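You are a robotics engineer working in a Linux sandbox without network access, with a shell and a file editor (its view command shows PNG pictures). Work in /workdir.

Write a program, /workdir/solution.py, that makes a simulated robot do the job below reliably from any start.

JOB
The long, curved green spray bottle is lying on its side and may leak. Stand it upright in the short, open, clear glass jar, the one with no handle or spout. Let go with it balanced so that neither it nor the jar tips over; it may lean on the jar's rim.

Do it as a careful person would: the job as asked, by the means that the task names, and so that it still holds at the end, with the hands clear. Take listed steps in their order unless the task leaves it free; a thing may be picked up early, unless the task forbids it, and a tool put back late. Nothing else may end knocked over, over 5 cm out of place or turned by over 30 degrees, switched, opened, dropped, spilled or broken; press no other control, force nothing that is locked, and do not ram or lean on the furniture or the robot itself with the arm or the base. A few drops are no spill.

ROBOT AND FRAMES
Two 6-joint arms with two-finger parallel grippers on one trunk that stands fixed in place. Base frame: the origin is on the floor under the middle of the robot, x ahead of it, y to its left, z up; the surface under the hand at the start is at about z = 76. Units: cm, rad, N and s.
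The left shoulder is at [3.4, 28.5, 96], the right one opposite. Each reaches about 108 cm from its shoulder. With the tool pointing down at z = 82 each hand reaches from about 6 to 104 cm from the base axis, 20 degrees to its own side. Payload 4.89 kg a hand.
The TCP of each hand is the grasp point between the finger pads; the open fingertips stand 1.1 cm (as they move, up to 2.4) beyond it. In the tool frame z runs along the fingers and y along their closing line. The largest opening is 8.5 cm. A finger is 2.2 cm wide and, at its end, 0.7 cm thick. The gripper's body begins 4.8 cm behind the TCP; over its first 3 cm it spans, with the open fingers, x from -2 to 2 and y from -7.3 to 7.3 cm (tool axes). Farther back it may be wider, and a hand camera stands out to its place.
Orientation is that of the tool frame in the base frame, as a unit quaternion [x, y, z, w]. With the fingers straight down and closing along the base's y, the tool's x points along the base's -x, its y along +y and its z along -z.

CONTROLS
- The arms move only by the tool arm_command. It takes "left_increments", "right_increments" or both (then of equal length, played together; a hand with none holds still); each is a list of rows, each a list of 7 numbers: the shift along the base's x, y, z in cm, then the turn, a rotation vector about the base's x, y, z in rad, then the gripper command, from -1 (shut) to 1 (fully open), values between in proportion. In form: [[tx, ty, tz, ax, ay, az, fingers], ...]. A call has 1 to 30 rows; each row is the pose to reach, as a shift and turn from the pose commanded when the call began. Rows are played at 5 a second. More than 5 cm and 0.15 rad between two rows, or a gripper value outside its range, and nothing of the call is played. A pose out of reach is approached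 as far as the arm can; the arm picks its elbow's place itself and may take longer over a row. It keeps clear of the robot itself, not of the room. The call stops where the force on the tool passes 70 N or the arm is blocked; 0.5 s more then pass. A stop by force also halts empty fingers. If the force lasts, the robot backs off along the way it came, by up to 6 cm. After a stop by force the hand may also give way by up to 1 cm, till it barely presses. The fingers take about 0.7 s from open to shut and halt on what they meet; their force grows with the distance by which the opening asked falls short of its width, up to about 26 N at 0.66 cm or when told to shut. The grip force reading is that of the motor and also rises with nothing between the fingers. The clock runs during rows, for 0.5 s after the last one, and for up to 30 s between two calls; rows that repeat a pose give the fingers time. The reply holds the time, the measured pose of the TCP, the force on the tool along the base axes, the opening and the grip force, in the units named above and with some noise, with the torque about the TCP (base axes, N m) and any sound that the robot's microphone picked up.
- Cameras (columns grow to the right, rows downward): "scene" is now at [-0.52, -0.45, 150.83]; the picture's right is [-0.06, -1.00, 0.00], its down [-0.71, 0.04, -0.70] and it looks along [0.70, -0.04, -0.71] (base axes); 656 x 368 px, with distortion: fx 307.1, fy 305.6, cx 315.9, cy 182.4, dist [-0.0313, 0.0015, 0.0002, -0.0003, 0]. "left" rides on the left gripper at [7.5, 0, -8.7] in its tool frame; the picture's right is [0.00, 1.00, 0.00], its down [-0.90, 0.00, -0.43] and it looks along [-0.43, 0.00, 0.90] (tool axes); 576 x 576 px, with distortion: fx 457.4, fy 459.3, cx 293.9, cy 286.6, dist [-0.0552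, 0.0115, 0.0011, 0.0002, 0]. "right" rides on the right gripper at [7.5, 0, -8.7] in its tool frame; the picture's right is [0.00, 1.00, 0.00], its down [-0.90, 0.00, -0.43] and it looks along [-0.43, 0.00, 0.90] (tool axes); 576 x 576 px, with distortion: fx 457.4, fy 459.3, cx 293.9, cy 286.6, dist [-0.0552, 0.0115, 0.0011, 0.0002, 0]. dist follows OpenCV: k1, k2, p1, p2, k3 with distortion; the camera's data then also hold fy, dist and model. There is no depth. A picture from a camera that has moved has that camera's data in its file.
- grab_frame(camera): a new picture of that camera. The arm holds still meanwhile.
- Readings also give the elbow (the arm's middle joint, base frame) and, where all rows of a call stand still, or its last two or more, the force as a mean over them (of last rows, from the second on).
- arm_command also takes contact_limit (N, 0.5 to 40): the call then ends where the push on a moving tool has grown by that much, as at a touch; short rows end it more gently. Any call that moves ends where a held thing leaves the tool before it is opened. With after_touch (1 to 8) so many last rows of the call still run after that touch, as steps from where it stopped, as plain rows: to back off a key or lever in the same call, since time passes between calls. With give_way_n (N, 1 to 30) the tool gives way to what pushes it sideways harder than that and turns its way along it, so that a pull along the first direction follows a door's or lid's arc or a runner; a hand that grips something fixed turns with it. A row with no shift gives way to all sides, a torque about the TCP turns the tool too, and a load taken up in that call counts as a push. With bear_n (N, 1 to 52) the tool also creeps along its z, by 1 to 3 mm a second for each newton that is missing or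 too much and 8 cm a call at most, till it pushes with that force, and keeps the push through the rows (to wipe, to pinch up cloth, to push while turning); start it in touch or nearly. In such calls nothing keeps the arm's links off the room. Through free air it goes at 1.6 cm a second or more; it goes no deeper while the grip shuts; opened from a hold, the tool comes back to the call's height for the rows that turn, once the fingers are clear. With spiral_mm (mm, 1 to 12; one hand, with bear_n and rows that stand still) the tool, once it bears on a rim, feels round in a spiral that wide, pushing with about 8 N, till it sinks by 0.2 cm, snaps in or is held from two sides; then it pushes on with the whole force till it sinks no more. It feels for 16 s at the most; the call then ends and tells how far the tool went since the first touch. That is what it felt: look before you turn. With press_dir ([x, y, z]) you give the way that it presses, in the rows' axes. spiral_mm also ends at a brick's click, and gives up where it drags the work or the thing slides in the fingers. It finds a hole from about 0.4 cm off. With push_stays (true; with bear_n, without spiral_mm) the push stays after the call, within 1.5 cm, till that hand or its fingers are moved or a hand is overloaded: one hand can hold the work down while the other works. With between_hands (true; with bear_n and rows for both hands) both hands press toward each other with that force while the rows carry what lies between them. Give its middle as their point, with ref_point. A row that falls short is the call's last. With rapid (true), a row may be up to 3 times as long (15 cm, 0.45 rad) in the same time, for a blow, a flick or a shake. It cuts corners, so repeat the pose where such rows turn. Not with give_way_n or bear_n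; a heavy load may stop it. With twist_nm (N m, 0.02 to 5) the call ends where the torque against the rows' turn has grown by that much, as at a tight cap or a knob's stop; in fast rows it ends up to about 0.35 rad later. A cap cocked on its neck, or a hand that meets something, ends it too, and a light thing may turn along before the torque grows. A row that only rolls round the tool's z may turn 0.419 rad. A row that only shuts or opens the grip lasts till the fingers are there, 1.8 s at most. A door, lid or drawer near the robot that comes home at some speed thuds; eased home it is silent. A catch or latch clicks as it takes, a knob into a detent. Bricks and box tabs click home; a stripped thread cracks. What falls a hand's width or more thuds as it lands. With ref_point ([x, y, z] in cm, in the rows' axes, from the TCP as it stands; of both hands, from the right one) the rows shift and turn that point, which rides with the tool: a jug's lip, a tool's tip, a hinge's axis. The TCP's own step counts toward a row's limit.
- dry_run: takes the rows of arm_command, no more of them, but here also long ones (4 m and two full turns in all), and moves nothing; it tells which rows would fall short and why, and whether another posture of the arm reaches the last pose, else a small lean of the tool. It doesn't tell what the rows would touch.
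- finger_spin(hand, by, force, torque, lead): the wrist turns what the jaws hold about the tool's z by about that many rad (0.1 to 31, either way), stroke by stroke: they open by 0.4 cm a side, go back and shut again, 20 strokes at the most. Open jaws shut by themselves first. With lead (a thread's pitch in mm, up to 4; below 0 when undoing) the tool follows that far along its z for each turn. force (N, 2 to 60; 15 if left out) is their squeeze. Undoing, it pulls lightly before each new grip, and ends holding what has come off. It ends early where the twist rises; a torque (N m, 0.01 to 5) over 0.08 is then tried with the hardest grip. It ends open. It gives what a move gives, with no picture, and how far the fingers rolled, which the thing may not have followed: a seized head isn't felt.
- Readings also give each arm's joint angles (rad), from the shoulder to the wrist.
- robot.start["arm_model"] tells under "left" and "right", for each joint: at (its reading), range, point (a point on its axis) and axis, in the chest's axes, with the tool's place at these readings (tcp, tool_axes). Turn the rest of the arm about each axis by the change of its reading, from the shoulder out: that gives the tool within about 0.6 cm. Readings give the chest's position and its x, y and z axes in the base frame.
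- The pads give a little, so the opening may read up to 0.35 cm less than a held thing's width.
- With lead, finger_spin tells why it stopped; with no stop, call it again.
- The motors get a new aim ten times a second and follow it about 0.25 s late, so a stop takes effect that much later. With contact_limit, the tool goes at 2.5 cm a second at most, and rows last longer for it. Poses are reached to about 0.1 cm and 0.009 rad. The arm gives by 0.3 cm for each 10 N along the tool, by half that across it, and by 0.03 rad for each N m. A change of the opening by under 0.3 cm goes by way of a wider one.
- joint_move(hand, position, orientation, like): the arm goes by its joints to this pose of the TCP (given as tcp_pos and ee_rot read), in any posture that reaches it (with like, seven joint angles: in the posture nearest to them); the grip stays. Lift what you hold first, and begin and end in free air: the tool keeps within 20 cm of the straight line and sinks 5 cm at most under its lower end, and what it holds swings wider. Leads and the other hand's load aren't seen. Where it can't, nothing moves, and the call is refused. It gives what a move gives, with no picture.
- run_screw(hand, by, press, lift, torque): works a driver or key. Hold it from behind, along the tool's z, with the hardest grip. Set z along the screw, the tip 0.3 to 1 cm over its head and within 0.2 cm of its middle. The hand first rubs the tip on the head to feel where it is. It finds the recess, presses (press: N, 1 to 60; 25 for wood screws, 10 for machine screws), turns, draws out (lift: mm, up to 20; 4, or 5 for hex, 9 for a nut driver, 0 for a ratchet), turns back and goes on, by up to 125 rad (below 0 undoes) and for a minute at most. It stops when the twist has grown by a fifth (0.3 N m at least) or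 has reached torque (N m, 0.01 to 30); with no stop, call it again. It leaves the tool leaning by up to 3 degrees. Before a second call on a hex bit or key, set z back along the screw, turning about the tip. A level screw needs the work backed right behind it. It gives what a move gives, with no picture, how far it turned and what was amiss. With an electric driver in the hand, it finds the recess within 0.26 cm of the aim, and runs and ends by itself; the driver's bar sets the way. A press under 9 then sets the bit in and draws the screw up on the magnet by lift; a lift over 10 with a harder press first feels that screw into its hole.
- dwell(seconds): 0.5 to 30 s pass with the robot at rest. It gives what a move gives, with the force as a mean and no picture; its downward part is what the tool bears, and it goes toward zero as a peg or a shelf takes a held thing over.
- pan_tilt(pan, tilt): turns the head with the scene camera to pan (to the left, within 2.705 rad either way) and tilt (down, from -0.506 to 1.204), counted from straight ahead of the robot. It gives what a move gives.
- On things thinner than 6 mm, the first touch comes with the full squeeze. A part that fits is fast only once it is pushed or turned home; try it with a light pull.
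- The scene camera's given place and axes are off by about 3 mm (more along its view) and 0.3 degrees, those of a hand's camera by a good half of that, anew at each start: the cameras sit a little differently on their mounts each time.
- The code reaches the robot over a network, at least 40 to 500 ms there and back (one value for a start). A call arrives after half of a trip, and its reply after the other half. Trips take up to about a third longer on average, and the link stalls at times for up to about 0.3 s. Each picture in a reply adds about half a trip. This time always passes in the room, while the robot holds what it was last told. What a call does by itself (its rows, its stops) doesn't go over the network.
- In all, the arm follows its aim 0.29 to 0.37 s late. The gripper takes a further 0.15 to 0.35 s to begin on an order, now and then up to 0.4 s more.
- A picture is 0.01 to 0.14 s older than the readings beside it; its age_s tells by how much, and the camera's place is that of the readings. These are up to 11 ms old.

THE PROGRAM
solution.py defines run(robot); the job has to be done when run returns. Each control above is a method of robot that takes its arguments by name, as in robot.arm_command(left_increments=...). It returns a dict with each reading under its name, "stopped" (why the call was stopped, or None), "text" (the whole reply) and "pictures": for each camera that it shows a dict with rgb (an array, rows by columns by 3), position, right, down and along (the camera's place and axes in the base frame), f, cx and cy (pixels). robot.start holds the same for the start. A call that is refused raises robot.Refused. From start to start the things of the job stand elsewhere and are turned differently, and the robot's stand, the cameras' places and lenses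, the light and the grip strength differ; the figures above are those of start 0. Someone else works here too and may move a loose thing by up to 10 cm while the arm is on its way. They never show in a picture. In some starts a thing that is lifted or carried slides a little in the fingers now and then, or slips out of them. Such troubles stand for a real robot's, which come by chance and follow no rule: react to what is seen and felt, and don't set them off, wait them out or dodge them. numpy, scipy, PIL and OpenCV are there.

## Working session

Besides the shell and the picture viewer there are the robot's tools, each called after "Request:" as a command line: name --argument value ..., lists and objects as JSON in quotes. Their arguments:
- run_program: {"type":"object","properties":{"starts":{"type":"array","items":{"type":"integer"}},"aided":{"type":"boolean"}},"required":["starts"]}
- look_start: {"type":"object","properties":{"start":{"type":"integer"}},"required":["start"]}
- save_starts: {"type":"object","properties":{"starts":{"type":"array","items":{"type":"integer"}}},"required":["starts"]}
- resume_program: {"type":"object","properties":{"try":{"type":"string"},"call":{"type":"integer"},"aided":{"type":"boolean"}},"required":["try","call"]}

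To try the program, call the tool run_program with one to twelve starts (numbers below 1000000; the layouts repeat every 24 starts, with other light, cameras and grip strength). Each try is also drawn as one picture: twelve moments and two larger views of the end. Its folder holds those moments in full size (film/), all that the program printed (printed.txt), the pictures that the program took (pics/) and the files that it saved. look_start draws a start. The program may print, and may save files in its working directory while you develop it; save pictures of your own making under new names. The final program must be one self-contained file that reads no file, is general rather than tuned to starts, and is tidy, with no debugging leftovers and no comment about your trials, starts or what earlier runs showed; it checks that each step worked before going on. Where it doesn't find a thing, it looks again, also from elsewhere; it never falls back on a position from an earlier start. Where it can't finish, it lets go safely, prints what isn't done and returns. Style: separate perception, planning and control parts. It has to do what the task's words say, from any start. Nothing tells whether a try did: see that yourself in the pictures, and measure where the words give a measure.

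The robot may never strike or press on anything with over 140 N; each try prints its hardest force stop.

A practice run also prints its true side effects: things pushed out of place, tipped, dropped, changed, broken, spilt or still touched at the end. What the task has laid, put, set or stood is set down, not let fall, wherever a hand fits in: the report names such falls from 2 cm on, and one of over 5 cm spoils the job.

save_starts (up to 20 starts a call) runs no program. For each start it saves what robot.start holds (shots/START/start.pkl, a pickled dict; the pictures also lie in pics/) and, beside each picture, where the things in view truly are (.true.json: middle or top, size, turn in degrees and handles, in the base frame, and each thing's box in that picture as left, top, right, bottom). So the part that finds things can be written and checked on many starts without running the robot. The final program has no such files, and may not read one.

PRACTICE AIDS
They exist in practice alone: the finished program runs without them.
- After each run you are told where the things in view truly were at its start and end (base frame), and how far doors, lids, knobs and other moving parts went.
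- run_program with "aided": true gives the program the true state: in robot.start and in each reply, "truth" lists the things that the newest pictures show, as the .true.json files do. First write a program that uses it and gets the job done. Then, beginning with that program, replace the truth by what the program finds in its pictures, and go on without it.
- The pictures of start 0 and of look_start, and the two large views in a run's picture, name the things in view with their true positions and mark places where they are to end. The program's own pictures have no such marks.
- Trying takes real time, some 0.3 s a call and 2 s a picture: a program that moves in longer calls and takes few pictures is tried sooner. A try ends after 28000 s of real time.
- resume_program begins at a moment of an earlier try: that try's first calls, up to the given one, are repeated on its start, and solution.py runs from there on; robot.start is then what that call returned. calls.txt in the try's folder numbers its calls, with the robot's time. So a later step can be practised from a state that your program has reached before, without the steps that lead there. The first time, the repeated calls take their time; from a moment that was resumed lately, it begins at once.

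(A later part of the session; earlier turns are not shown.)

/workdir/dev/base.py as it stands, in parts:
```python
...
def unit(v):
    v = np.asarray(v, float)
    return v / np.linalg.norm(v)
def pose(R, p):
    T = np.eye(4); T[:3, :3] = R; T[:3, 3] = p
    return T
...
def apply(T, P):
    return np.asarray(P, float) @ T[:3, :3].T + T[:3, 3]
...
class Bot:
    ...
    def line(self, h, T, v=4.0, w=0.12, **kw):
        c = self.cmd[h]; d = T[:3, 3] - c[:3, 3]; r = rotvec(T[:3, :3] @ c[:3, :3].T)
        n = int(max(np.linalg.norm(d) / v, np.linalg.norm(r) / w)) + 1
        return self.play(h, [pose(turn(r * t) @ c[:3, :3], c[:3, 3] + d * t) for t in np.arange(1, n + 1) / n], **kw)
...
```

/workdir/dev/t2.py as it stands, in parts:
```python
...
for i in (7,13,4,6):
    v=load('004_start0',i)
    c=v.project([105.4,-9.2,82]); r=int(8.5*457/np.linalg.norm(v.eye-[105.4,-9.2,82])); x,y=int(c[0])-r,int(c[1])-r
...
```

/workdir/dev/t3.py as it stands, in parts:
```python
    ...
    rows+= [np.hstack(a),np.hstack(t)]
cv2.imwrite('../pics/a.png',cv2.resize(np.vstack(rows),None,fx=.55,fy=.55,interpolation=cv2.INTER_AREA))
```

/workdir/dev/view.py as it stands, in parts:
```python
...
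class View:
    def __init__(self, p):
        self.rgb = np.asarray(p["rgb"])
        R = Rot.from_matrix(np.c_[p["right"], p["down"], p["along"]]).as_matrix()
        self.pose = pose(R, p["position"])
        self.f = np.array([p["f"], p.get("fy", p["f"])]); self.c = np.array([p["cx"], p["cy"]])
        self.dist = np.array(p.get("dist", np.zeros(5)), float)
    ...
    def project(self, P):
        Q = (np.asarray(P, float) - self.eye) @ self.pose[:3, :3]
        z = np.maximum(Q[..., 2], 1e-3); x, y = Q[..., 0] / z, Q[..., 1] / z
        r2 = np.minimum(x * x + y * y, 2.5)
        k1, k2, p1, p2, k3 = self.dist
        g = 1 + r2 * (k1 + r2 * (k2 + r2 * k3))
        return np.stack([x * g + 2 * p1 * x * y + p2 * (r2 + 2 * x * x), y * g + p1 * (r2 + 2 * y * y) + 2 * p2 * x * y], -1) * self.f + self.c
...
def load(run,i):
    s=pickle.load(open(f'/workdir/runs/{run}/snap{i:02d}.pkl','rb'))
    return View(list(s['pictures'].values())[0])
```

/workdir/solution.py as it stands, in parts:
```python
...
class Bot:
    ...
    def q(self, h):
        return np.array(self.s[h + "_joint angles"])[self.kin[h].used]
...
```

View /workdir/pics/a.png

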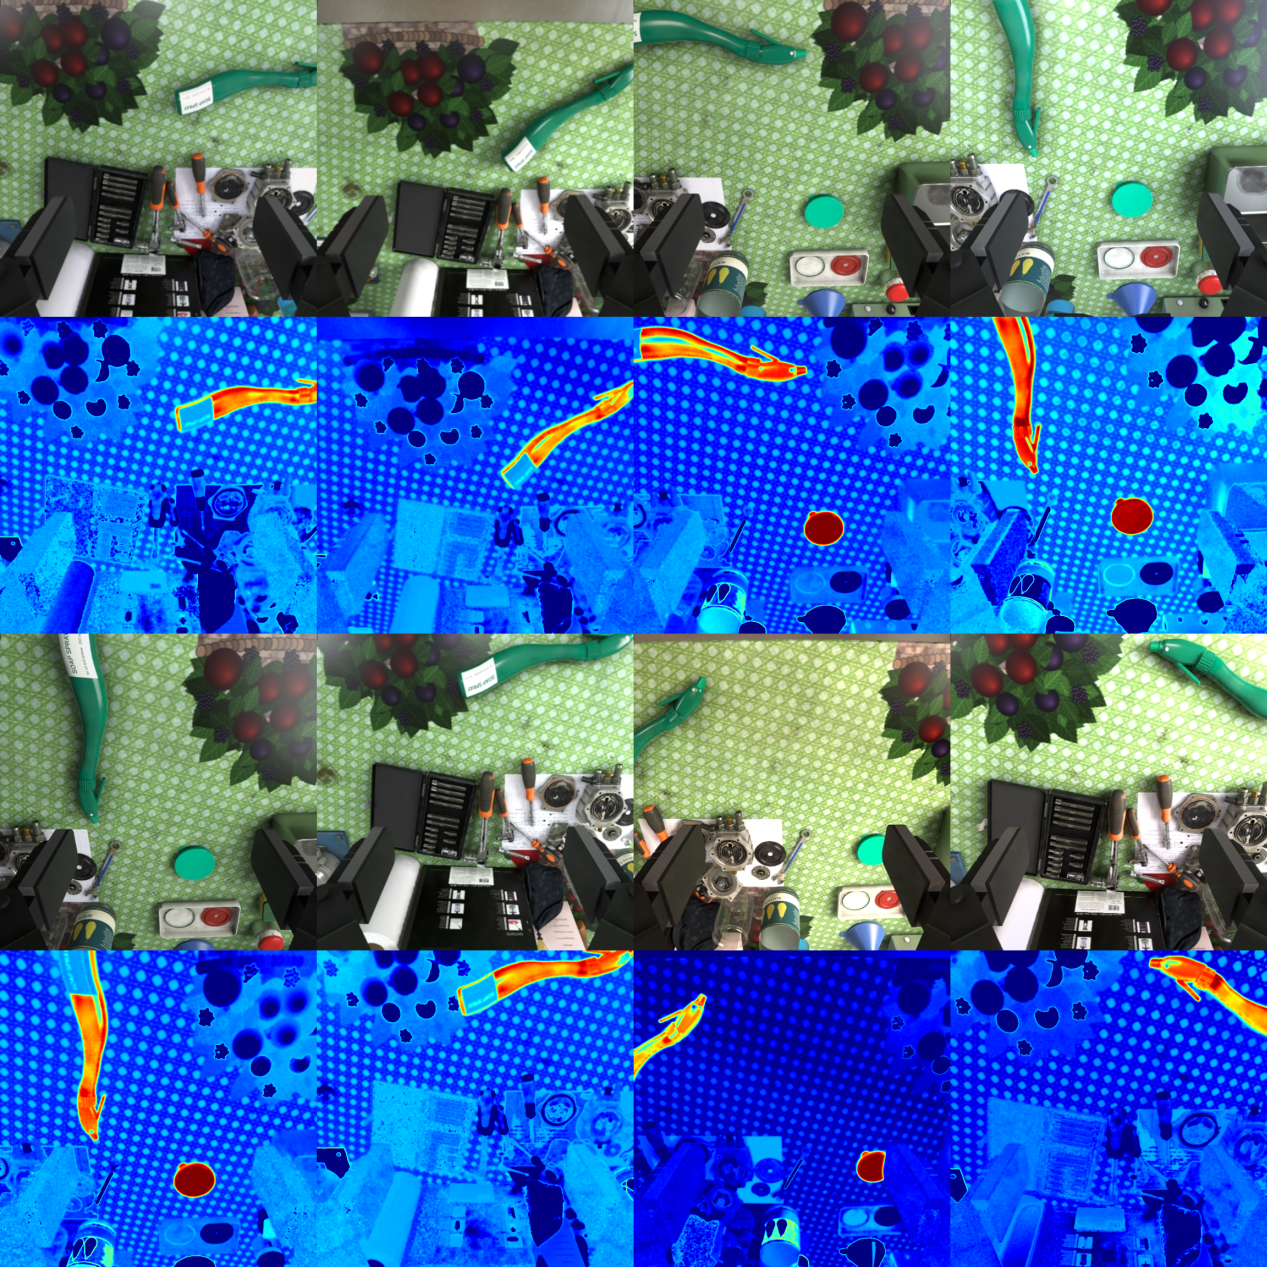

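```bash
cd /workdir/dev; cat > t4.py <<'E'
from view import *
from scipy import ndimage as ni
def teal(rgb):
    r,g,b=np.moveaxis(cv2.GaussianBlur(rgb.astype(np.float32),(0,0),0.7),-1,0)
    return np.minimum(np.minimum(b-r, g-r), 4*(g-b))/(g+12)
z=unit([0.042,0.033,1]); a=np.radians(175+180); x=np.array([np.cos(a),np.sin(a),0]); x=unit(x-z*(z@x)); 
T=pose(np.c_[x,np.cross(z,x),z],np.array([61.4,5.6,77.8])-16.3*x)
ims=[];prof=[]
for i,ax in((0,1),(1,1),(3,2)):
    v=load('004_start0',i)
    S,Y=np.meshgrid(np.arange(-2,35,.025),np.arange(-5,5,.025)); P=np.zeros(S.shape+(3,)); P[...,0]=S; P[...,ax]=Y
    uv=v.project(apply(T,P)).astype(np.float32)
    im=cv2.remap(v.rgb[...,::-1].copy(),uv[...,0],uv[...,1],cv2.INTER_CUBIC)
    for s in range(0,34,2): cv2.putText(im,str(s),((s+2)*40,15),0,.5,(0,0,255),1); cv2.line(im,((s+2)*40,0),((s+2)*40,400),(0,0,255),1)
    for s in range(0,10): cv2.line(im,(0,s*40),(1480,s*40),(255,0,0) if s!=5 else (0,255,255),1)
    ims.append(im)
    m=cv2.remap(teal(v.rgb),uv[...,0],uv[...,1],cv2.INTER_LINEAR)>0.2
    if i==0:
      for s in [0,.2,.5]+list(range(1,33)):
        y=Y[:,0][m[:,int((s+2)*40)]]
        if len(y): print(s,round((y.min()+y.max())/2,2),round((y.max()-y.min())/2,2),round(y.min(),2))
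cv2.imwrite('../pics/a.png',np.vstack(ims))
E
python3 t4.py
```

```text
0 -0.46 2.36 -2.82
0.2 -0.46 2.41 -2.87
0.5 -0.47 2.4 -2.87
1 -0.46 2.39 -2.85
2 -0.37 2.35 -2.72
3 -0.22 2.35 -2.57
4 -2.31 0.11 -2.42
5 -2.02 0.13 -2.15
6 0.59 2.39 -1.8
7 0.85 2.4 -1.55
8 1.08 2.4 -1.32
9 1.26 2.34 -1.07
10 1.48 2.23 -0.75
11 1.63 2.13 -0.5
12 1.68 2.0 -0.32
13 1.7 1.85 -0.15
14 1.61 1.69 -0.07
15 1.51 1.49 0.03
16 1.4 1.35 0.05
17 1.28 1.28 0.0
18 1.14 1.26 -0.12
19 0.96 1.24 -0.27
20 0.7 1.28 -0.57
21 0.39 1.36 -0.97
22 0.18 1.4 -1.22
23 0.86 2.39 -1.52
24 0.81 2.34 -1.52
25 0.63 2.23 -1.6
26 0.51 2.04 -1.52
27 0.43 1.85 -1.42
28 0.28 1.58 -1.3
29 0.38 1.45 -1.07
30 0.59 1.19 -0.6
31 0.83 0.8 0.03
32 1.2 0.6 0.6
```

View /workdir/pics/a.png

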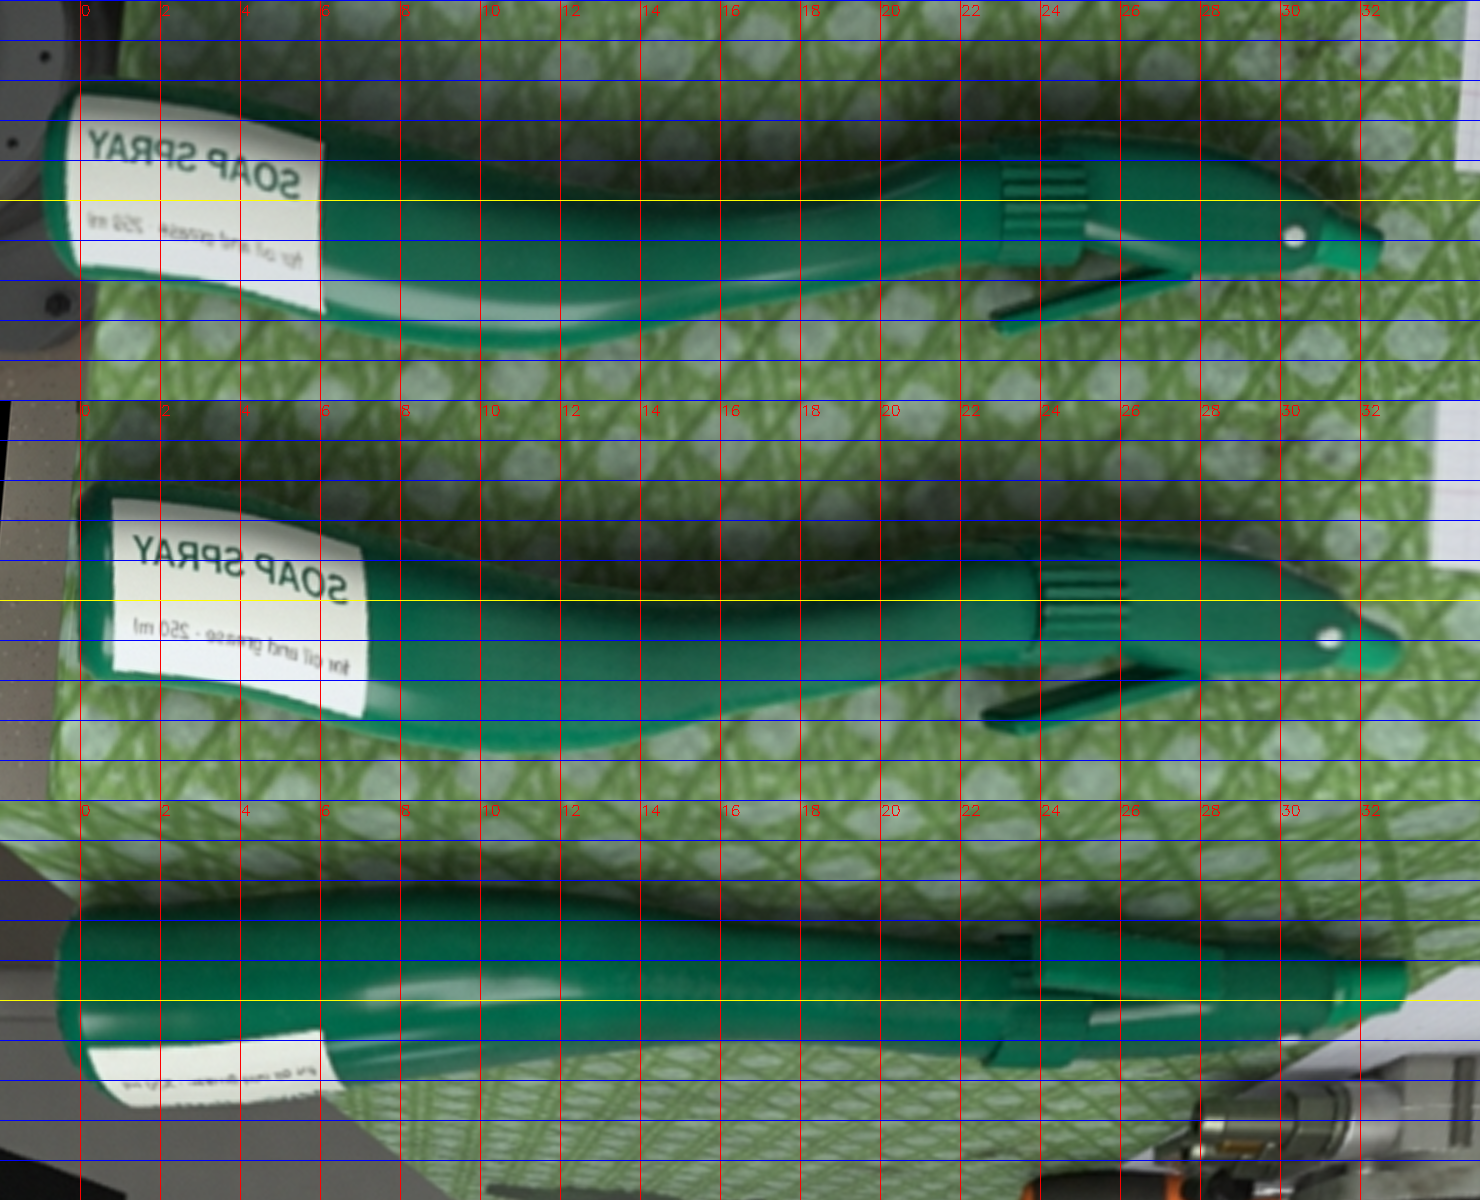

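```bash
cd /workdir/dev; cat > p0_head.py <<'E'
"""Stand the green spray bottle upright in the clear glass jar.

One hand takes the lying bottle by its neck, turns it upright and lowers it into the jar
until it feels the floor. The other hand's camera watches the jar and the held bottle.

Parts: geometry, perception, planning, control. Units: cm, rad, N; poses are 4 x 4 matrices.
"""
from collections import namedtuple
from functools import cached_property

import cv2
import numpy as np
from scipy.spatial.transform import Rotation

inv = np.linalg.inv
norm = np.linalg.norm
rad = np.radians

AHEAD, LEFT, UP = np.eye(3)
TABLE_Z = 76.0


# ======================================================================================
# Geometry
# ======================================================================================

def unit(v):
    v = np.asarray(v, float)
    return v / np.maximum(norm(v, axis=-1, keepdims=True), 1e-9)


def pose(rotation, position):
    out = np.eye(4)
    out[:3, :3], out[:3, 3] = rotation, position
    return out


def turn(vector):
    return cv2.Rodrigues(np.asarray(vector, float))[0]


def turn_between(start, end):
    """Rotation vector, in the base's axes, that turns one pose's axes into the other's."""
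    return Rotation.from_matrix(end[:3, :3] @ start[:3, :3].T).as_rotvec()


def turn_about(vector, point):
    rotation = turn(vector)
    return pose(rotation, point - rotation @ point)


def shifted(frame, shift):
    return pose(frame[:3, :3], frame[:3, 3] + shift)


def apply(frame, points):
    return np.asarray(points, float) @ frame[:3, :3].T + frame[:3, 3]


def level(angle):
    """Level unit vectors at these angles from straight ahead."""
    return np.stack([np.cos(angle), np.sin(angle), np.zeros_like(angle)], -1)


def across(v, axis):
    """The part of v at right angles to a unit axis."""
    return v - axis * (axis @ v)


def swing(axis, u, v):
    """Angle about a unit axis that takes u toward v."""
    u, v = across(u, axis), across(v, axis)
    return np.arctan2(axis @ np.cross(u, v), u @ v)


def angle_between(u, v):
    return np.arccos(np.clip(unit(u) @ unit(v), -1, 1))


E
cat > p1_bottle.py <<'E'
# ======================================================================================
# Perception
# ======================================================================================

class View:
    """One picture with its camera."""

    def __init__(self, picture):
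        self.rgb = cv2.GaussianBlur(np.asarray(picture["rgb"], np.float32), (0, 0), 0.7)
        self.eye = np.asarray(picture["position"], float)
        self.axes = np.c_[picture["right"], picture["down"], picture["along"]]
        self.focal = np.array([picture["f"], picture.get("fy", picture["f"])])
        self.centre = np.array([picture["cx"], picture["cy"]])
        self.dist = picture.get("dist", np.zeros(5))

    def project(self, points):
        local = (points - self.eye) @ self.axes
        depth = np.maximum(local[..., 2], 0.5)
        x, y = np.clip(local[..., 0] / depth, -3, 3), np.clip(local[..., 1] / depth, -3, 3)
        r2 = np.minimum(x * x + y * y, 2.5)
        k1, k2, p1, p2, k3 = self.dist
        gain = 1 + r2 * (k1 + r2 * (k2 + r2 * k3))
        u = x * gain + 2 * p1 * x * y + p2 * (r2 + 2 * x * x)
        v = y * gain + 2 * p2 * x * y + p1 * (r2 + 2 * y * y)
        return np.stack([u, v], -1) * self.focal + self.centre

    def contains(self, pixels):
        return np.all((pixels > 2) & (pixels < np.array(self.rgb.shape[1::-1]) - 3), -1)

    @cached_property
    def teal(self):
        """0 to 1: how much each pixel has the bottle's bluish green."""
        r, g, b = np.moveaxis(self.rgb, -1, 0)
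        tint = np.minimum(b - r, 4 * (g - b)) / (g + 12)
        return np.clip((tint - 0.04) / 0.3, 0, 1)


def sample(image, pixels):
    """Image values at sub-pixel places (rows x columns x 2); zero outside the picture."""
    return cv2.remap(image, pixels.astype(np.float32), None, cv2.INTER_LINEAR)


# ---- The bottle. Its frame: origin in the middle of its foot, z toward the nozzle,
# ---- x toward the belly and the trigger, y out of the label.

# Round sections: height, offset toward the belly, radius.
SECTIONS = np.array([
    [0.5, 0.00, 2.33], [2, 0.12, 2.33], [4, 0.50, 2.33], [6, 1.00, 2.33], [8, 1.52, 2.33],
    [10, 1.92, 2.22], [12, 2.14, 2.00], [14, 2.08, 1.68], [16, 1.87, 1.35], [18, 1.60, 1.25],
    [20, 1.17, 1.28], [22, 0.65, 1.40], [24, 0.45, 1.50], [26, 0.45, 1.55], [28, 0.70, 1.50],
    [30, 1.05, 1.18], [31, 1.30, 0.85], [32, 1.65, 0.58]])
BOTTLE_LENGTH = 32.6
LABEL_TOP, LABEL_SPAN = 6.6, rad(62)
LYING_HEIGHT, LYING_SLOPE = 1.8, 0.042      # of the middle of a lying bottle; nozzle down

Sighting = namedtuple("Sighting", "pose support")


def spine(height):
    """Middle of the bottle's section at this height."""
    offset = np.interp(height, SECTIONS[:, 0], SECTIONS[:, 1])
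    return np.stack([offset, np.zeros_like(offset), height], -1)


def girth(height):
    return np.interp(height, SECTIONS[:, 0], SECTIONS[:, 2])


def side_outline(eye):
    """Points and outward normals where sight lines graze the bottle's green sides."""
    h = np.arange(1.0, 32.1, 0.5)
    sight, radius = eye - spine(h), girth(h)
    slant, flare = (spine(h + 0.5) - spine(h - 0.5))[:, 0], girth(h + 0.5) - girth(h - 0.5)
    a, b = sight[:, 0] - slant * sight[:, 2], sight[:, 1]
    cosine = (radius + flare * sight[:, 2]) / np.hypot(a, b)
    for side in (-1, 1):
        out = level(np.arctan2(b, a) + side * np.arccos(np.clip(cosine, -1, 1)))
        on_label = (h < LABEL_TOP + 0.5) & (out[:, 1] > np.cos(LABEL_SPAN + rad(18)))
        keep = (np.abs(cosine) < 0.9) & ~on_label
        normals = out - np.outer(slant * out[:, 0] + flare, UP)
        yield (spine(h) + radius[:, None] * out)[keep], unit(normals)[keep]


def end_outline(eye):
    """The same for the green's edges across the bottle: foot, nozzle and top of the label."""
    for height, radius, way, count in ((0.12, 2.15, -1, 32), (32.5, 0.45, 1, 10),
                                       (LABEL_TOP, girth(LABEL_TOP), -1, 48)):
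        out = level(np.linspace(0, 2 * np.pi, count, endpoint=False))
        points = spine(height) + radius * out
        sight = unit(eye - points)
        facing = np.sum(sight * out, 1)
        if height == LABEL_TOP:
            keep = (out[:, 1] > np.cos(LABEL_SPAN - rad(10))) & (facing > 0.15)
        else:
            keep = facing * sight[:, 2] * way < 0
        normals = unit(np.cross(sight, np.cross(UP, out)))
        yield points[keep], (normals * np.sign(normals[:, 2:]) * way)[keep]


def bottle_outline(view, bottle):
    """The outline that a view should show: its points, their pixels and pixel normals."""
    eye = apply(inv(bottle), view.eye)
    points, normals = map(np.vstack, zip(*side_outline(eye), *end_outline(eye)))
    outside, points = apply(bottle, points + 0.1 * normals), apply(bottle, points)
    pixels = view.project(points)
    seen = view.contains(pixels)
    return points[seen], pixels[seen], unit(view.project(outside) - pixels)[seen]


def edge_offsets(view, bottle, reach):
    """How far (cm) the green's true edge lies outside each outline point, looking within
    reach; with that edge's strength and the offset's rates with a turn and shift."""
    points, pixels, normals = bottle_outline(view, bottle)
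    if not len(points):
        return np.zeros(0), np.zeros(0), np.zeros((0, 6))
    scale = view.focal[0] / np.maximum((points - view.eye) @ view.axes[:, 2], 3)
    width = int(reach * np.median(scale)) + 5
    steps = np.arange(-width, width + 0.1, 0.5)
    profile = sample(view.teal, pixels[:, None] + steps[:, None] * normals[:, None])
    fall = cv2.filter2D(profile, -1, np.array([[1, 2, 3, 3, 2, 0, -2, -3, -3, -2, -1]]) / 11)
    best = np.argmax(fall * (1 - 0.5 * (steps / width) ** 2), 1)
    strength = np.clip(fall[np.arange(len(best)), best] * 4 - 0.6, 0, 1)
    push = normals @ view.axes[:, :2].T @ bottle[:3, :3]
    lever = apply(inv(bottle), points) - UP * BOTTLE_LENGTH / 2
    return steps[best] / scale, strength, np.c_[np.cross(lever, push), push]


def fit_bottle(views, guess, spread):
    """Fit the bottle's outline to the views. spread tells how far the guess may be off in
    its turn about, and the shift of its middle along, its own three axes."""
    middle = UP * BOTTLE_LENGTH / 2
    stiffness = np.diag((0.3 / np.asarray(spread)) ** 2)
    bottle, moved = guess, np.zeros(6)
    for reach in (1.5, 1.5, 1.0, 1.0, 0.6, 0.6, 0.4, 0.3, 0.3, 0.3):
        offsets, strength, rates = map(
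            np.concatenate, zip(*(edge_offsets(view, bottle, reach) for view in views)))
        weighted = rates.T * strength / (1 + (offsets / (0.4 * reach)) ** 2) ** 2
        step = np.linalg.solve(weighted @ rates + stiffness,
                               weighted @ offsets - stiffness @ moved)
        moved += step
        bottle = bottle @ shifted(turn_about(step[:3], middle), step[3:])
    return Sighting(bottle, [outline_support(view, bottle) for view in views])


def outline_support(view, bottle):
    """Share of the expected outline at which the view does show an edge of green."""
    offsets, strength, _ = edge_offsets(view, bottle, 0.4)
    pixel = norm(apply(bottle, spine(16.0)) - view.eye) / view.focal[0]
    return np.sum(strength * (np.abs(offsets) < 0.15 + 1.5 * pixel)) / max(len(offsets), 40)


def lying_pose(middle, heading, label_up):
    length = unit(level(heading) - LYING_SLOPE * UP)
    label = unit(across(UP if label_up else -UP, length))
    frame = pose(np.c_[np.cross(label, length), label, length], np.zeros(3))
    return shifted(frame, middle - apply(frame, [1.0, 0.0, BOTTLE_LENGTH / 2]))


def lying_template(heading, label_up, cell):
    """Plan view of a lying bottle: positive on its green, negative just around it."""
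    half = int(20 / cell)
    body, green = np.zeros((2, 2 * half + 1, 2 * half + 1), np.uint8)
    bottle = lying_pose(np.zeros(3), heading, label_up)
    for h in np.arange(2.0, 32.1, 0.5):
        centre = np.round((apply(bottle, spine(h))[:2] / cell + half) * 16).astype(int)
        for image in (body, green) if h > LABEL_TOP + 2 else (body,):
            cv2.circle(image, centre.tolist(), int(16 * (girth(h) / cell - 0.5)), 1, -1, shift=4)
    around = cv2.dilate(body, np.ones((9, 9))) - cv2.dilate(body, np.ones((3, 3)))
    return (green / green.sum() - around / around.sum()).astype(np.float32)


def find_lying_bottle(view, cell=0.5):
    """Search the whole table in one view. Gives a Sighting or None."""
    x, y = np.meshgrid(np.arange(0, 145, cell), np.arange(-105, 105, cell))
    plane = np.stack([x, y, np.full_like(x, TABLE_Z + LYING_HEIGHT)], -1)
    plan = sample(view.teal, view.project(plane))
    matches = []
    for label_up in (True, False):
        for heading in rad(np.arange(0, 360, 5)):
            template = lying_template(heading, label_up, cell)
            _, score, _, corner = cv2.minMaxLoc(cv2.matchTemplate(plan, template, cv2.TM_CCORR))
            column, row = np.add(corner, len(template) // 2)
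            matches.append((score, lying_pose(plane[row, column], heading, label_up)))
    matches.sort(key=lambda match: -match[0])
    fits = [fit_bottle([view], guess, LYING_SPREAD) for score, guess in matches[:5] if score > 0.3]
    best = max(fits, key=lambda fit: fit.support[0], default=None)
    return best if best and best.support[0] > 0.5 else None


LYING_SPREAD = (0.02, 0.3, 0.1, 3.0, 0.1, 3.0)
E
cat > util.py <<'E'
import json,pickle,glob,os,cv2,numpy as np
def pic(path):
    p=json.load(open(path[:-4]+'.json')); p['rgb']=cv2.imread(path)[...,::-1].copy(); return p
def snap(run,i):
    return list(pickle.load(open(f'/workdir/runs/{run}/snap{i:02d}.pkl','rb'))['pictures'].values())[0]
def truth0(s):
    T={}
    for c in ['left','right','scene']:
        for t in json.load(open(f'/workdir/shots/{s%24}/pics/000_{c}.true.json'))['things']: T[t['name']]=t
    return T
def mont(ims,n,f,size=None):
    if size: ims=[cv2.resize(i,size,interpolation=cv2.INTER_AREA) for i in ims]
    ims=list(ims)+[np.zeros_like(ims[0])]*(-len(ims)%n)
    cv2.imwrite(f,np.vstack([np.hstack(ims[i:i+n]) for i in range(0,len(ims),n)]))
E
cat > t5.py <<'E'
exec(open('p0_head.py').read()+open('p1_bottle.py').read())
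from util import *
import time
np.set_printoptions(precision=2,suppress=True,linewidth=150)
for s in range(24):
    d=pickle.load(open(f'../shots/{s}/start.pkl','rb')); b=truth0(s)['spray bottle']; o=f'{s:2d}'
    for c in ('scene','left','right'):
        t=time.time(); f=find_lying_bottle(View(d['pictures'][c]))
        if f is None: o+=f' | {c} none'; continue
        yaw=np.degrees(np.arctan2(-f.pose[1,2],-f.pose[0,2]))
        o+=f" | {c} {apply(inv(f.pose),b['centre'])} {(yaw-b['yaw']+180)%360-180:.1f} up{f.pose[2,1]:.0f} s{f.support[0]:.2f}"
    print(o, round(time.time()-t,1))
E
python3 t5.py
```

```text
 0 | scene [ 0.41 -0.01 16.06] 0.0 up1 s0.83 | left [ 0.52 -0.   16.37] -0.4 up1 s0.97 | right none 0.4
 1 | scene [ 1.18  0.07 16.38] 0.1 up1 s0.82 | left [ 0.46  0.07 15.82] 0.6 up1 s0.94 | right none 0.4
 2 | scene [ 1.27 -0.02 16.  ] 0.0 up1 s0.85 | left [ 0.41 -0.02 16.36] -0.1 up1 s0.97 | right none 0.4
 3 | scene [ 1.14  0.06 16.46] -0.6 up1 s0.90 | left [ 0.66 -0.03 16.39] -0.2 up1 s0.97 | right none 0.4
 4 | scene [ 0.94  0.09 15.73] 0.3 up1 s0.79 | left none | right none 0.4
 5 | scene [ 0.8   0.05 16.4 ] 0.8 up1 s0.87 | left none | right none 0.5
 6 | scene [ 0.91  0.03 16.72] -0.9 up1 s0.79 | left [ 0.56 -0.01 16.01] -0.1 up1 s1.00 | right [ 0.84  0.09 16.76] 0.6 up1 s0.97 0.4
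 7 | scene [ 0.28  0.05 16.23] 0.8 up1 s0.93 | left none | right [ 0.43  0.01 15.91] 0.9 up1 s0.97 0.4
 8 | scene [ 0.84  0.07 17.18] 0.5 up1 s0.90 | left none | right none 0.4
 9 | scene [ 1.55  0.   16.25] 1.3 up1 s0.89 | left [ 0.78  0.04 16.23] 0.1 up1 s0.94 | right none 0.4
10 | scene [ 0.57 -0.   15.9 ] 0.4 up1 s0.90 | left [ 0.57  0.01 16.37] 0.1 up1 s0.97 | right [ 0.48  0.02 16.04] 0.2 up1 s1.00 0.4
11 | scene [ 1.02  0.09 16.33] 1.2 up1 s0.92 | left [ 0.55 -0.05 16.17] 0.2 up1 s0.87 | right none 0.4
12 | scene [ 0.27  0.02 17.07] 1.5 up1 s0.96 | left [ 0.66 -0.08 16.7 ] -0.0 up1 s0.97 | right none 0.4
13 | scene [ 1.2   0.05 16.87] 1.5 up1 s0.91 | left [ 0.6  -0.04 16.41] 0.9 up1 s0.98 | right none 0.4
14 | scene [ 0.54  0.   15.55] 0.7 up1 s0.83 | left [ 0.27  0.08 16.3 ] 0.4 up1 s0.97 | right none 0.4
15 | scene [ 0.61  0.03 15.61] 1.1 up1 s0.84 | left [ 0.06 -0.08 16.31] 0.5 up1 s0.98 | right [ 0.64  0.05 16.27] 0.6 up1 s0.97 0.4
16 | scene [ 0.71 -0.01 15.94] 1.6 up1 s0.89 | left [ 0.38  0.08 16.53] 0.3 up1 s0.98 | right none 0.4
17 | scene [ 0.11  0.04 17.35] 0.4 up1 s0.78 | left [ 0.63 -0.03 16.03] 0.7 up1 s0.98 | right [ 0.69 -0.06 16.23] 0.5 up1 s0.97 0.4
18 | scene [ 0.96  0.03 16.38] -0.1 up1 s0.90 | left none | right [ 0.22  0.09 16.21] 0.2 up1 s0.95 0.4
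19 | scene [ 1.74  0.04 15.77] -0.6 up1 s0.95 | left none | right [ 0.44  0.06 16.23] -0.2 up1 s0.91 0.4
20 | scene [ 0.66  0.04 16.11] -0.4 up1 s0.87 | left [ 0.8   0.06 16.46] 0.2 up1 s0.98 | right [ 0.72 -0.   16.53] 0.1 up1 s0.95 0.4
21 | scene [ 1.51  0.01 15.65] 0.2 up1 s0.88 | left [ 0.09  0.11 16.55] 1.6 up1 s0.90 | right none 0.4
22 | scene [ 0.66  0.02 16.29] 0.1 up1 s0.94 | left [ 0.46 -0.03 16.47] -0.4 up1 s0.96 | right [ 0.63  0.14 16.3 ] -0.3 up1 s0.91 0.4
23 | scene [ 1.5   0.08 16.07] 1.3 up1 s0.95 | left [ 0.43 -0.02 16.09] 0.1 up1 s0.82 | right none 0.4
```

```bash
cd /workdir/dev; cat > p3_arm.py <<'E'


# ======================================================================================
# Planning
# ======================================================================================

HANDS = ("left", "right")
OTHER = {"left": "right", "right": "left"}
SIDE = {"left": 1.0, "right": -1.0}

OVER_LOW_THINGS = TABLE_Z + 10.0            # no link goes lower
OVER_TALL_THINGS = TABLE_Z + 29.0           # an empty hand travels and looks from above this

HAND_CAMERA = pose(turn(-rad(25.4) * LEFT) @ turn(np.pi / 2 * UP), [7.5, 0, -8.7])
HAND_BALLS = np.array([[0, 4.6, -0.5, 1.8], [0, -4.6, -0.5, 1.8], [0, 4, -6, 3.6],
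                       [0, -4, -6, 3.6], [0, 0, -12, 4.6], [7.5, 0, -9.7, 3.2]])


class ArmModel:
    """Kinematics of one arm, in its elbow-up posture."""

    def __init__(self, start, hand):
        model = start["arm_model"][hand]
        chest = pose(np.array(start["chest axes"]).T, start["chest position"])
        self.used = norm(model["axis"], axis=1) > 0.5
        self.zero = np.array(model["at"])[self.used]
        self.limits = np.array(model["range"])[self.used]
        self.points = apply(chest, model["point"])[self.used]
        self.axes = unit(np.array(model["axis"])[self.used] @ chest[:3, :3].T)
        tool = chest @ pose(np.array(model["tool_axes"]).T, model["tcp"])
        self.tool = pose(Rotation.from_matrix(tool[:3, :3]).as_matrix(), tool[:3, 3])

    def links(self, joints):
        frames = [np.eye(4)]
        for point, axis, angle in zip(self.points, self.axes, joints - self.zero):
            frames.append(frames[-1] @ turn_about(axis * angle, point))
        return frames[1:]

    def tool_pose(self, joints):
        return self.links(joints)[-1] @ self.tool

    def solve(self, goal):
        """Joint angles for a tool pose, or None if it is out of reach or near a limit."""
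        base, shoulder, elbow, wrist = self.points[:4]
        lateral, hinge, along = self.axes[1], self.axes[4], self.tool[:3, 2]
        hand_length = along @ (self.tool[:3, 3] - self.points[4])
        hub = self.tool[:3, 3] - hand_length * along

        offset, forward = lateral @ (hub - base), np.cross(lateral, UP)
        radial = across(goal[:3, 3] - hand_length * goal[:3, 2] - base, UP)
        if norm(radial) < abs(offset) + 8:
            return None
        yaw = swing(UP, offset * lateral + np.sqrt(radial @ radial - offset ** 2) * forward, radial)
        local = turn_about(-yaw * UP, base) @ goal
        if abs(lateral @ local[:3, 2]) > 0.93:
            return None

        new_hinge = unit(np.cross(lateral, local[:3, 2])) * np.sign(hinge @ np.cross(lateral, along))
        pitch = swing(lateral, hinge, new_hinge)
        pitched = turn(lateral * pitch)
        bend = swing(new_hinge, pitched @ along, local[:3, 2])
        bent = turn(new_hinge * bend) @ pitched
        roll = swing(bent @ self.axes[5], bent @ self.tool[:3, 0], local[:3, 0])

        upper, fore = across(elbow - shoulder, lateral), across(wrist - elbow, lateral)
        new_wrist = local[:3, 3] - hand_length * local[:3, 2] + pitched @ (wrist - hub)
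        span = across(new_wrist - shoulder, lateral)
        cosine = (span @ span - upper @ upper - fore @ fore) / (2 * norm(upper) * norm(fore))
        if abs(cosine) > np.cos(0.16):
            return None
        fold = np.arccos(cosine) - swing(lateral, upper, fore)
        lift = swing(lateral, upper + turn(lateral * fold) @ fore, span)

        joints = self.zero + [yaw * np.sign(self.axes[0] @ UP), lift, fold,
                              (pitch - lift - fold) * np.sign(self.axes[3] @ lateral), bend, roll]
        middle, half = self.limits.mean(1), np.ptp(self.limits, axis=1) / 2
        off_middle = (joints - middle + np.pi) % (2 * np.pi) - np.pi
        return middle + off_middle if np.all(np.abs(off_middle) < half - 0.02) else None

    def balls(self, joints):
        """Balls (x, y, z, radius) that cover the arm, and those that cover the hand."""
        frames = self.links(joints)
        _, shoulder, elbow, wrist, hinge, flange = map(apply, frames, self.points)
        lateral, tool = frames[0][:3, :3] @ self.axes[1], frames[-1] @ self.tool
        hub = hinge + across(flange - hinge, tool[:3, 2])
        chain = [shoulder, shoulder + across(elbow - shoulder, lateral), elbow, wrist, hinge, hub,
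                 flange]
        arm = [np.linspace([*a, radius], [*b, radius], int(norm(b - a) / 5) + 2)
               for a, b, radius in zip(chain, chain[1:], (6.5, 7.5, 5.5, 6.5, 6.5, 5.0))]
        return np.vstack(arm), np.c_[apply(tool, HAND_BALLS[:, :3]), HAND_BALLS[:, 3]]


def lowest(balls):
    return np.min(balls[:, 2] - balls[:, 3])


def gap(balls, others):
    apart = norm(balls[:, None, :3] - others[:, :3], axis=2)
    return np.min(apart - balls[:, None, 3] - others[:, 3])


def straight_path(start, goal, step=4.0, turn_step=0.1):
    shift, rotation = goal[:3, 3] - start[:3, 3], turn_between(start, goal)
    count = int(max(norm(shift) / step, norm(rotation) / turn_step)) + 1
    return [pose(turn(rotation * t) @ start[:3, :3], start[:3, 3] + shift * t)
            for t in np.arange(1, count + 1) / count]


def rest_pose(hand):
    return pose(turn(np.pi * LEFT), [42.0, 56.0 * SIDE[hand], TABLE_Z + 42.0])


class MotionPlanner:
    """Plans for one arm while the other stands still."""

    def __init__(self, models, joints, hand):
        self.hand, self.model, self.joints = hand, models[hand], joints[hand]
        self.other_arm = np.vstack(models[OTHER[hand]].balls(joints[OTHER[hand]]))

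    def is_clear(self, joints, floor):
        arm, hand = self.model.balls(joints)
        return (lowest(hand) >= floor and lowest(arm) >= OVER_LOW_THINGS
                and gap(np.vstack([arm, hand]), self.other_arm) > 3.0)

    def route(self, goal, floor=OVER_TALL_THINGS, pace=1.0):
        """Tool poses that sweep the joints to the goal with the hand above the floor, or None."""
        end = self.model.solve(goal)
        if end is None:
            return None
        floor = min(floor, *(lowest(self.model.balls(q)[1]) for q in (self.joints, end))) - 1.0
        halfway = self.model.tool_pose((self.joints + end) / 2)
        detours = [shifted(halfway, [-back, 0, rise]) for back in (0, 10) for rise in (5, 12)]
        vias = [self.model.solve(via) for via in detours + [rest_pose(self.hand)]]
        for via in [[]] + [[q] for q in vias if q is not None]:
            legs = list(zip([self.joints, *via], [*via, end]))
            if all(self.is_clear(q, floor) for a, b in legs for q in np.linspace(a, b, 16)[1:]):
                return [tool for a, b in legs for tool in self.sweep(a, b, pace)][:-1] + [goal]
        return None

    def sweep(self, start, end, pace):
        """Tool poses, one for each row, along an eased straight line between joint angles."""
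        count = 2
        while True:
            t = np.linspace(0, 1, count + 1)
            eased = t - 0.7 * np.sin(2 * np.pi * t) / (2 * np.pi)
            tools = [self.model.tool_pose(start + (end - start) * share) for share in eased]
            load = max(max(norm(b[:3, 3] - a[:3, 3]) / 4.6, norm(turn_between(a, b)) / 0.14)
                       for a, b in zip(tools, tools[1:])) / pace
            if load <= 1:
                return tools[1:]
            count = int(count * load) + 1

    def route_to_view(self, eye, target):
        """A route that points the hand camera at the target from the eye, or from as near
        to the eye as the arm gets. The picture may be turned any way."""
        inward = unit(across(self.model.points[0] - eye, UP))
        for retreat in range(0, 25, 3):
            place = eye + retreat * inward
            along = unit(target - place)
            right = unit(across(LEFT, along))
            options = []
            for roll in rad(np.arange(0, 360, 15)):
                axes = turn(along * roll) @ np.c_[right, np.cross(along, right), along]
                goal = pose(axes, place) @ inv(HAND_CAMERA)
                joints = self.model.solve(goal)
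                if joints is not None and self.is_clear(joints, OVER_TALL_THINGS):
                    options.append((norm(joints - self.joints), goal))
            for _, goal in sorted(options, key=lambda option: option[0])[:4]:
                if route := self.route(goal):
                    return route
        return None
E
cat > p5_ctl.py <<'E'


# ======================================================================================
# Control
# ======================================================================================

FULL_OPENING = 8.5


class Setback(Exception):
    """A step did not work."""


class Body:
    """Moves the robot and keeps its newest readings."""

    def __init__(self, robot):
        self.robot, self.readings = robot, robot.start
        self.models = {hand: ArmModel(robot.start, hand) for hand in HANDS}
        self.opening = dict.fromkeys(HANDS, FULL_OPENING)

    def tool(self, hand):
        axes = Rotation.from_quat(self.readings[f"{hand}_ee_rot"]).as_matrix()
        return pose(axes, self.readings[f"{hand}_tcp_pos"])

    def width(self, hand):
        return self.readings[f"{hand}_gripper_width"]

    def planner(self, hand):
        joints = {name: np.array(self.readings[f"{name}_joint angles"])[model.used]
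                  for name, model in self.models.items()}
        return MotionPlanner(self.models, joints, hand)

    def look(self, camera):
        return View(self.robot.grab_frame(camera=camera)["pictures"][camera])

    def turn_head(self, pan, tilt):
        self.readings = self.robot.pan_tilt(pan=pan, tilt=tilt)

    def wait(self, seconds):
        self.readings = self.robot.dwell(seconds=seconds)

    def force(self, hand):
        self.wait(0.6)
        return np.array(self.readings[f"{hand}_ft_force"])

    def play(self, hand, path, openings=None, **options):
        """Move through tool poses, one a row. Tells whether the move ran to its end."""
        openings = [self.opening[hand]] * len(path) if openings is None else openings
        steps = list(zip(path, openings))
        for first in range(0, len(steps), 30):
            origin = path[first - 1] if first else self.tool(hand)
            rows = [np.r_[tool[:3, 3] - origin[:3, 3], turn_between(origin, tool),
                          2 * opening / FULL_OPENING - 1].tolist()
                    for tool, opening in steps[first:first + 30]]
            self.readings = self.robot.arm_command(**{f"{hand}_increments": rows}, **options)
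            if self.readings["stopped"]:
                return False
        return True

    def line(self, hand, goal, step=3.0, **options):
        return self.play(hand, straight_path(self.tool(hand), goal, step), **options)

    def follow(self, hand, route):
        if route is None:
            raise Setback(f"the {hand} arm has no clear way")
        if not self.play(hand, route):
            raise Setback(f"the {hand} arm was stopped: {self.readings['stopped']}")

    def travel(self, hand, goal, **options):
        now = self.tool(hand)
        if norm(goal[:3, 3] - now[:3, 3]) > 0.3 or norm(turn_between(now, goal)) > 0.02:
            self.follow(hand, self.planner(hand).route(goal, **options))

    def look_from(self, hand, eye, target):
        self.follow(hand, self.planner(hand).route_to_view(eye, target))
        return self.look(hand)

    def grip(self, hand, opening, rows=1):
        """Open or shut the fingers, slowly if over several rows."""
        start = np.clip(self.width(hand), 0, FULL_OPENING)
        openings = [*np.linspace(start, opening, rows + 1)[1:], opening, opening, opening]
        self.opening[hand] = opening
        self.play(hand, [self.tool(hand)] * len(openings), openings)
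E
cat > e2.py <<'E'

import pickle
def run(robot):
    b = Body(robot); log=[]
    def look(camera):
        s = robot.grab_frame(camera=camera); p=dict(s["pictures"][camera]); p['truth']=s.get('truth'); p['cam']=camera; p['rgb']=cv2.imencode('.png',p['rgb'])[1]; log.append(p)
        print(camera, b.readings['time'], p['position'], [(t['name'],t['centre']) for t in s['truth'] if t['name'] in ('glass jar','spray bottle')])
    b.look = look
    T = {t["name"]: t for t in robot.start["truth"]}
    jar = np.array(T["glass jar"]["centre"]) + [0, 0, 5.7]
    b.travel('left', rest_pose('left'))
    for hand, offs in (('right', [(-18,-14,33), (-7,-3,34)]), ('left', [(-20,5,34), (-21,21,33)])):
        for y in (26, 8):
            y *= SIDE[hand]
            b.look_from(hand, np.array([70., y, 122]), np.array([98, .6*y, 82]))
        for o in offs:
            b.look_from(hand, jar+o, jar-[0,0,3])
        b.travel(hand, rest_pose(hand))
    look('scene')
    pickle.dump(log, open('log.pkl','wb'))
E
cat p0_head.py p1_bottle.py p3_arm.py p5_ctl.py e2.py > ../solution.py
cat > fake.py <<'E'
import pickle,sys,time
exec(open('../solution.py').read())
from util import *
class Fake:
    def __init__(s,n):
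        s.start=pickle.load(open(f'../shots/{n}/start.pkl','rb')); s.start['truth']=list(truth0(n).values()); s.r=dict(s.start); s.m={h:ArmModel(s.start,h) for h in HANDS}
    def arm_command(s,**k):
        for h in HANDS:
            if h+'_increments' in k:
                T=pose(Rotation.from_quat(s.r[h+'_ee_rot']).as_matrix(),s.r[h+'_tcp_pos']); r=k[h+'_increments'][-1]
                T=pose(turn(r[3:6])@T[:3,:3],T[:3,3]+r[:3]); q=s.m[h].solve(T); 
                s.r=dict(s.r); s.r[h+'_ee_rot']=Rotation.from_matrix(T[:3,:3]).as_quat(); s.r[h+'_tcp_pos']=T[:3,3]; s.r['time']+=.2*len(k[h+'_increments'])+.7
                if q is not None:
                    j=np.zeros(7); j[s.m[h].used]=q; s.r[h+'_joint angles']=j
                    print('  ',h,len(k[h+'_increments']),T[:3,3].round(1),q.round(2),np.abs(s.m[h].tool_pose(q)-T).max().round(3))
        return s.r
    def grab_frame(s,camera): return s.start
t=time.time(); run(Fake(int(sys.argv[1]))); print(time.time()-t)
E
python3 fake.py 0 | cut -c1-120; rm log.pkl
```

```text
   left 17 [ 42.  56. 118.] [-0.73 -0.3   1.73  1.43  1.57 -0.73] 0.001
   right 8 [ 78.7 -24.5 114.7] [-0.04  0.47  1.04  1.66  1.26  0.1 ] 0.001
right 6.4 [ 52.05 -25.09 118.99] [('spray bottle', [61.4, 5.6, 77.8]), ('glass jar', [105.4, -9.2, 81.6])]
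   right 6 [ 78.8  -8.1 114.6] [0.23 0.63 0.8  1.64 1.44 0.44] 0.003
right 8.3 [ 52.05 -25.09 118.99] [('spray bottle', [61.4, 5.6, 77.8]), ('glass jar', [105.4, -9.2, 81.6])]
   right 11 [ 93.8 -22.1 110.8] [-0.11  0.98  0.37  1.44  0.85  0.76] 0.005
right 11.200000000000001 [ 52.05 -25.09 118.99] [('spray bottle', [61.4, 5.6, 77.8]), ('glass jar', [105.4, -9.2, 81.6])
   right 15 [ 99.  -13.9 110. ] [0.05 1.09 0.22 1.77 1.13 2.21] 0.012
right 14.900000000000002 [ 52.05 -25.09 118.99] [('spray bottle', [61.4, 5.6, 77.8]), ('glass jar', [105.4, -9.2, 81.6])
   right 30 [ 42. -56. 118.] [-0.72 -0.3   1.73  1.43  1.57 -0.73] 0.006
   left 20 [ 77.7  21.6 114.7] [ 0.15  0.45  1.11  1.84  1.72 -0.66] 0.001
left 26.3 [ 51.32  18.08 118.26] [('spray bottle', [61.4, 5.6, 77.8]), ('glass jar', [105.4, -9.2, 81.6])]
   left 7 [ 76.9   4.3 113.6] [ 0.48  0.65  0.89  1.81  2.11 -0.8 ] 0.004
left 28.400000000000002 [ 51.32  18.08 118.26] [('spray bottle', [61.4, 5.6, 77.8]), ('glass jar', [105.4, -9.2, 81.6])]
   left 13 [ 88.6  -7.6 110.8] [ 0.53  1.06  0.4   2.11  2.13 -1.94] 0.003
left 31.700000000000003 [ 51.32  18.08 118.26] [('spray bottle', [61.4, 5.6, 77.8]), ('glass jar', [105.4, -9.2, 81.6])]
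   left 8 [ 88.    4.2 112.5] [ 0.32  0.74  0.87  2.23  1.73 -1.54] 0.002
left 34.0 [ 51.32  18.08 118.26] [('spray bottle', [61.4, 5.6, 77.8]), ('glass jar', [105.4, -9.2, 81.6])]
   left 30 [ 42.  56. 118.] [-0.73 -0.3   1.73  1.43  1.57 -0.73] 0.001
scene 40.7 [ -0.52  -0.45 150.83] [('spray bottle', [61.4, 5.6, 77.8]), ('glass jar', [105.4, -9.2, 81.6])]
0.36945486068725586
```

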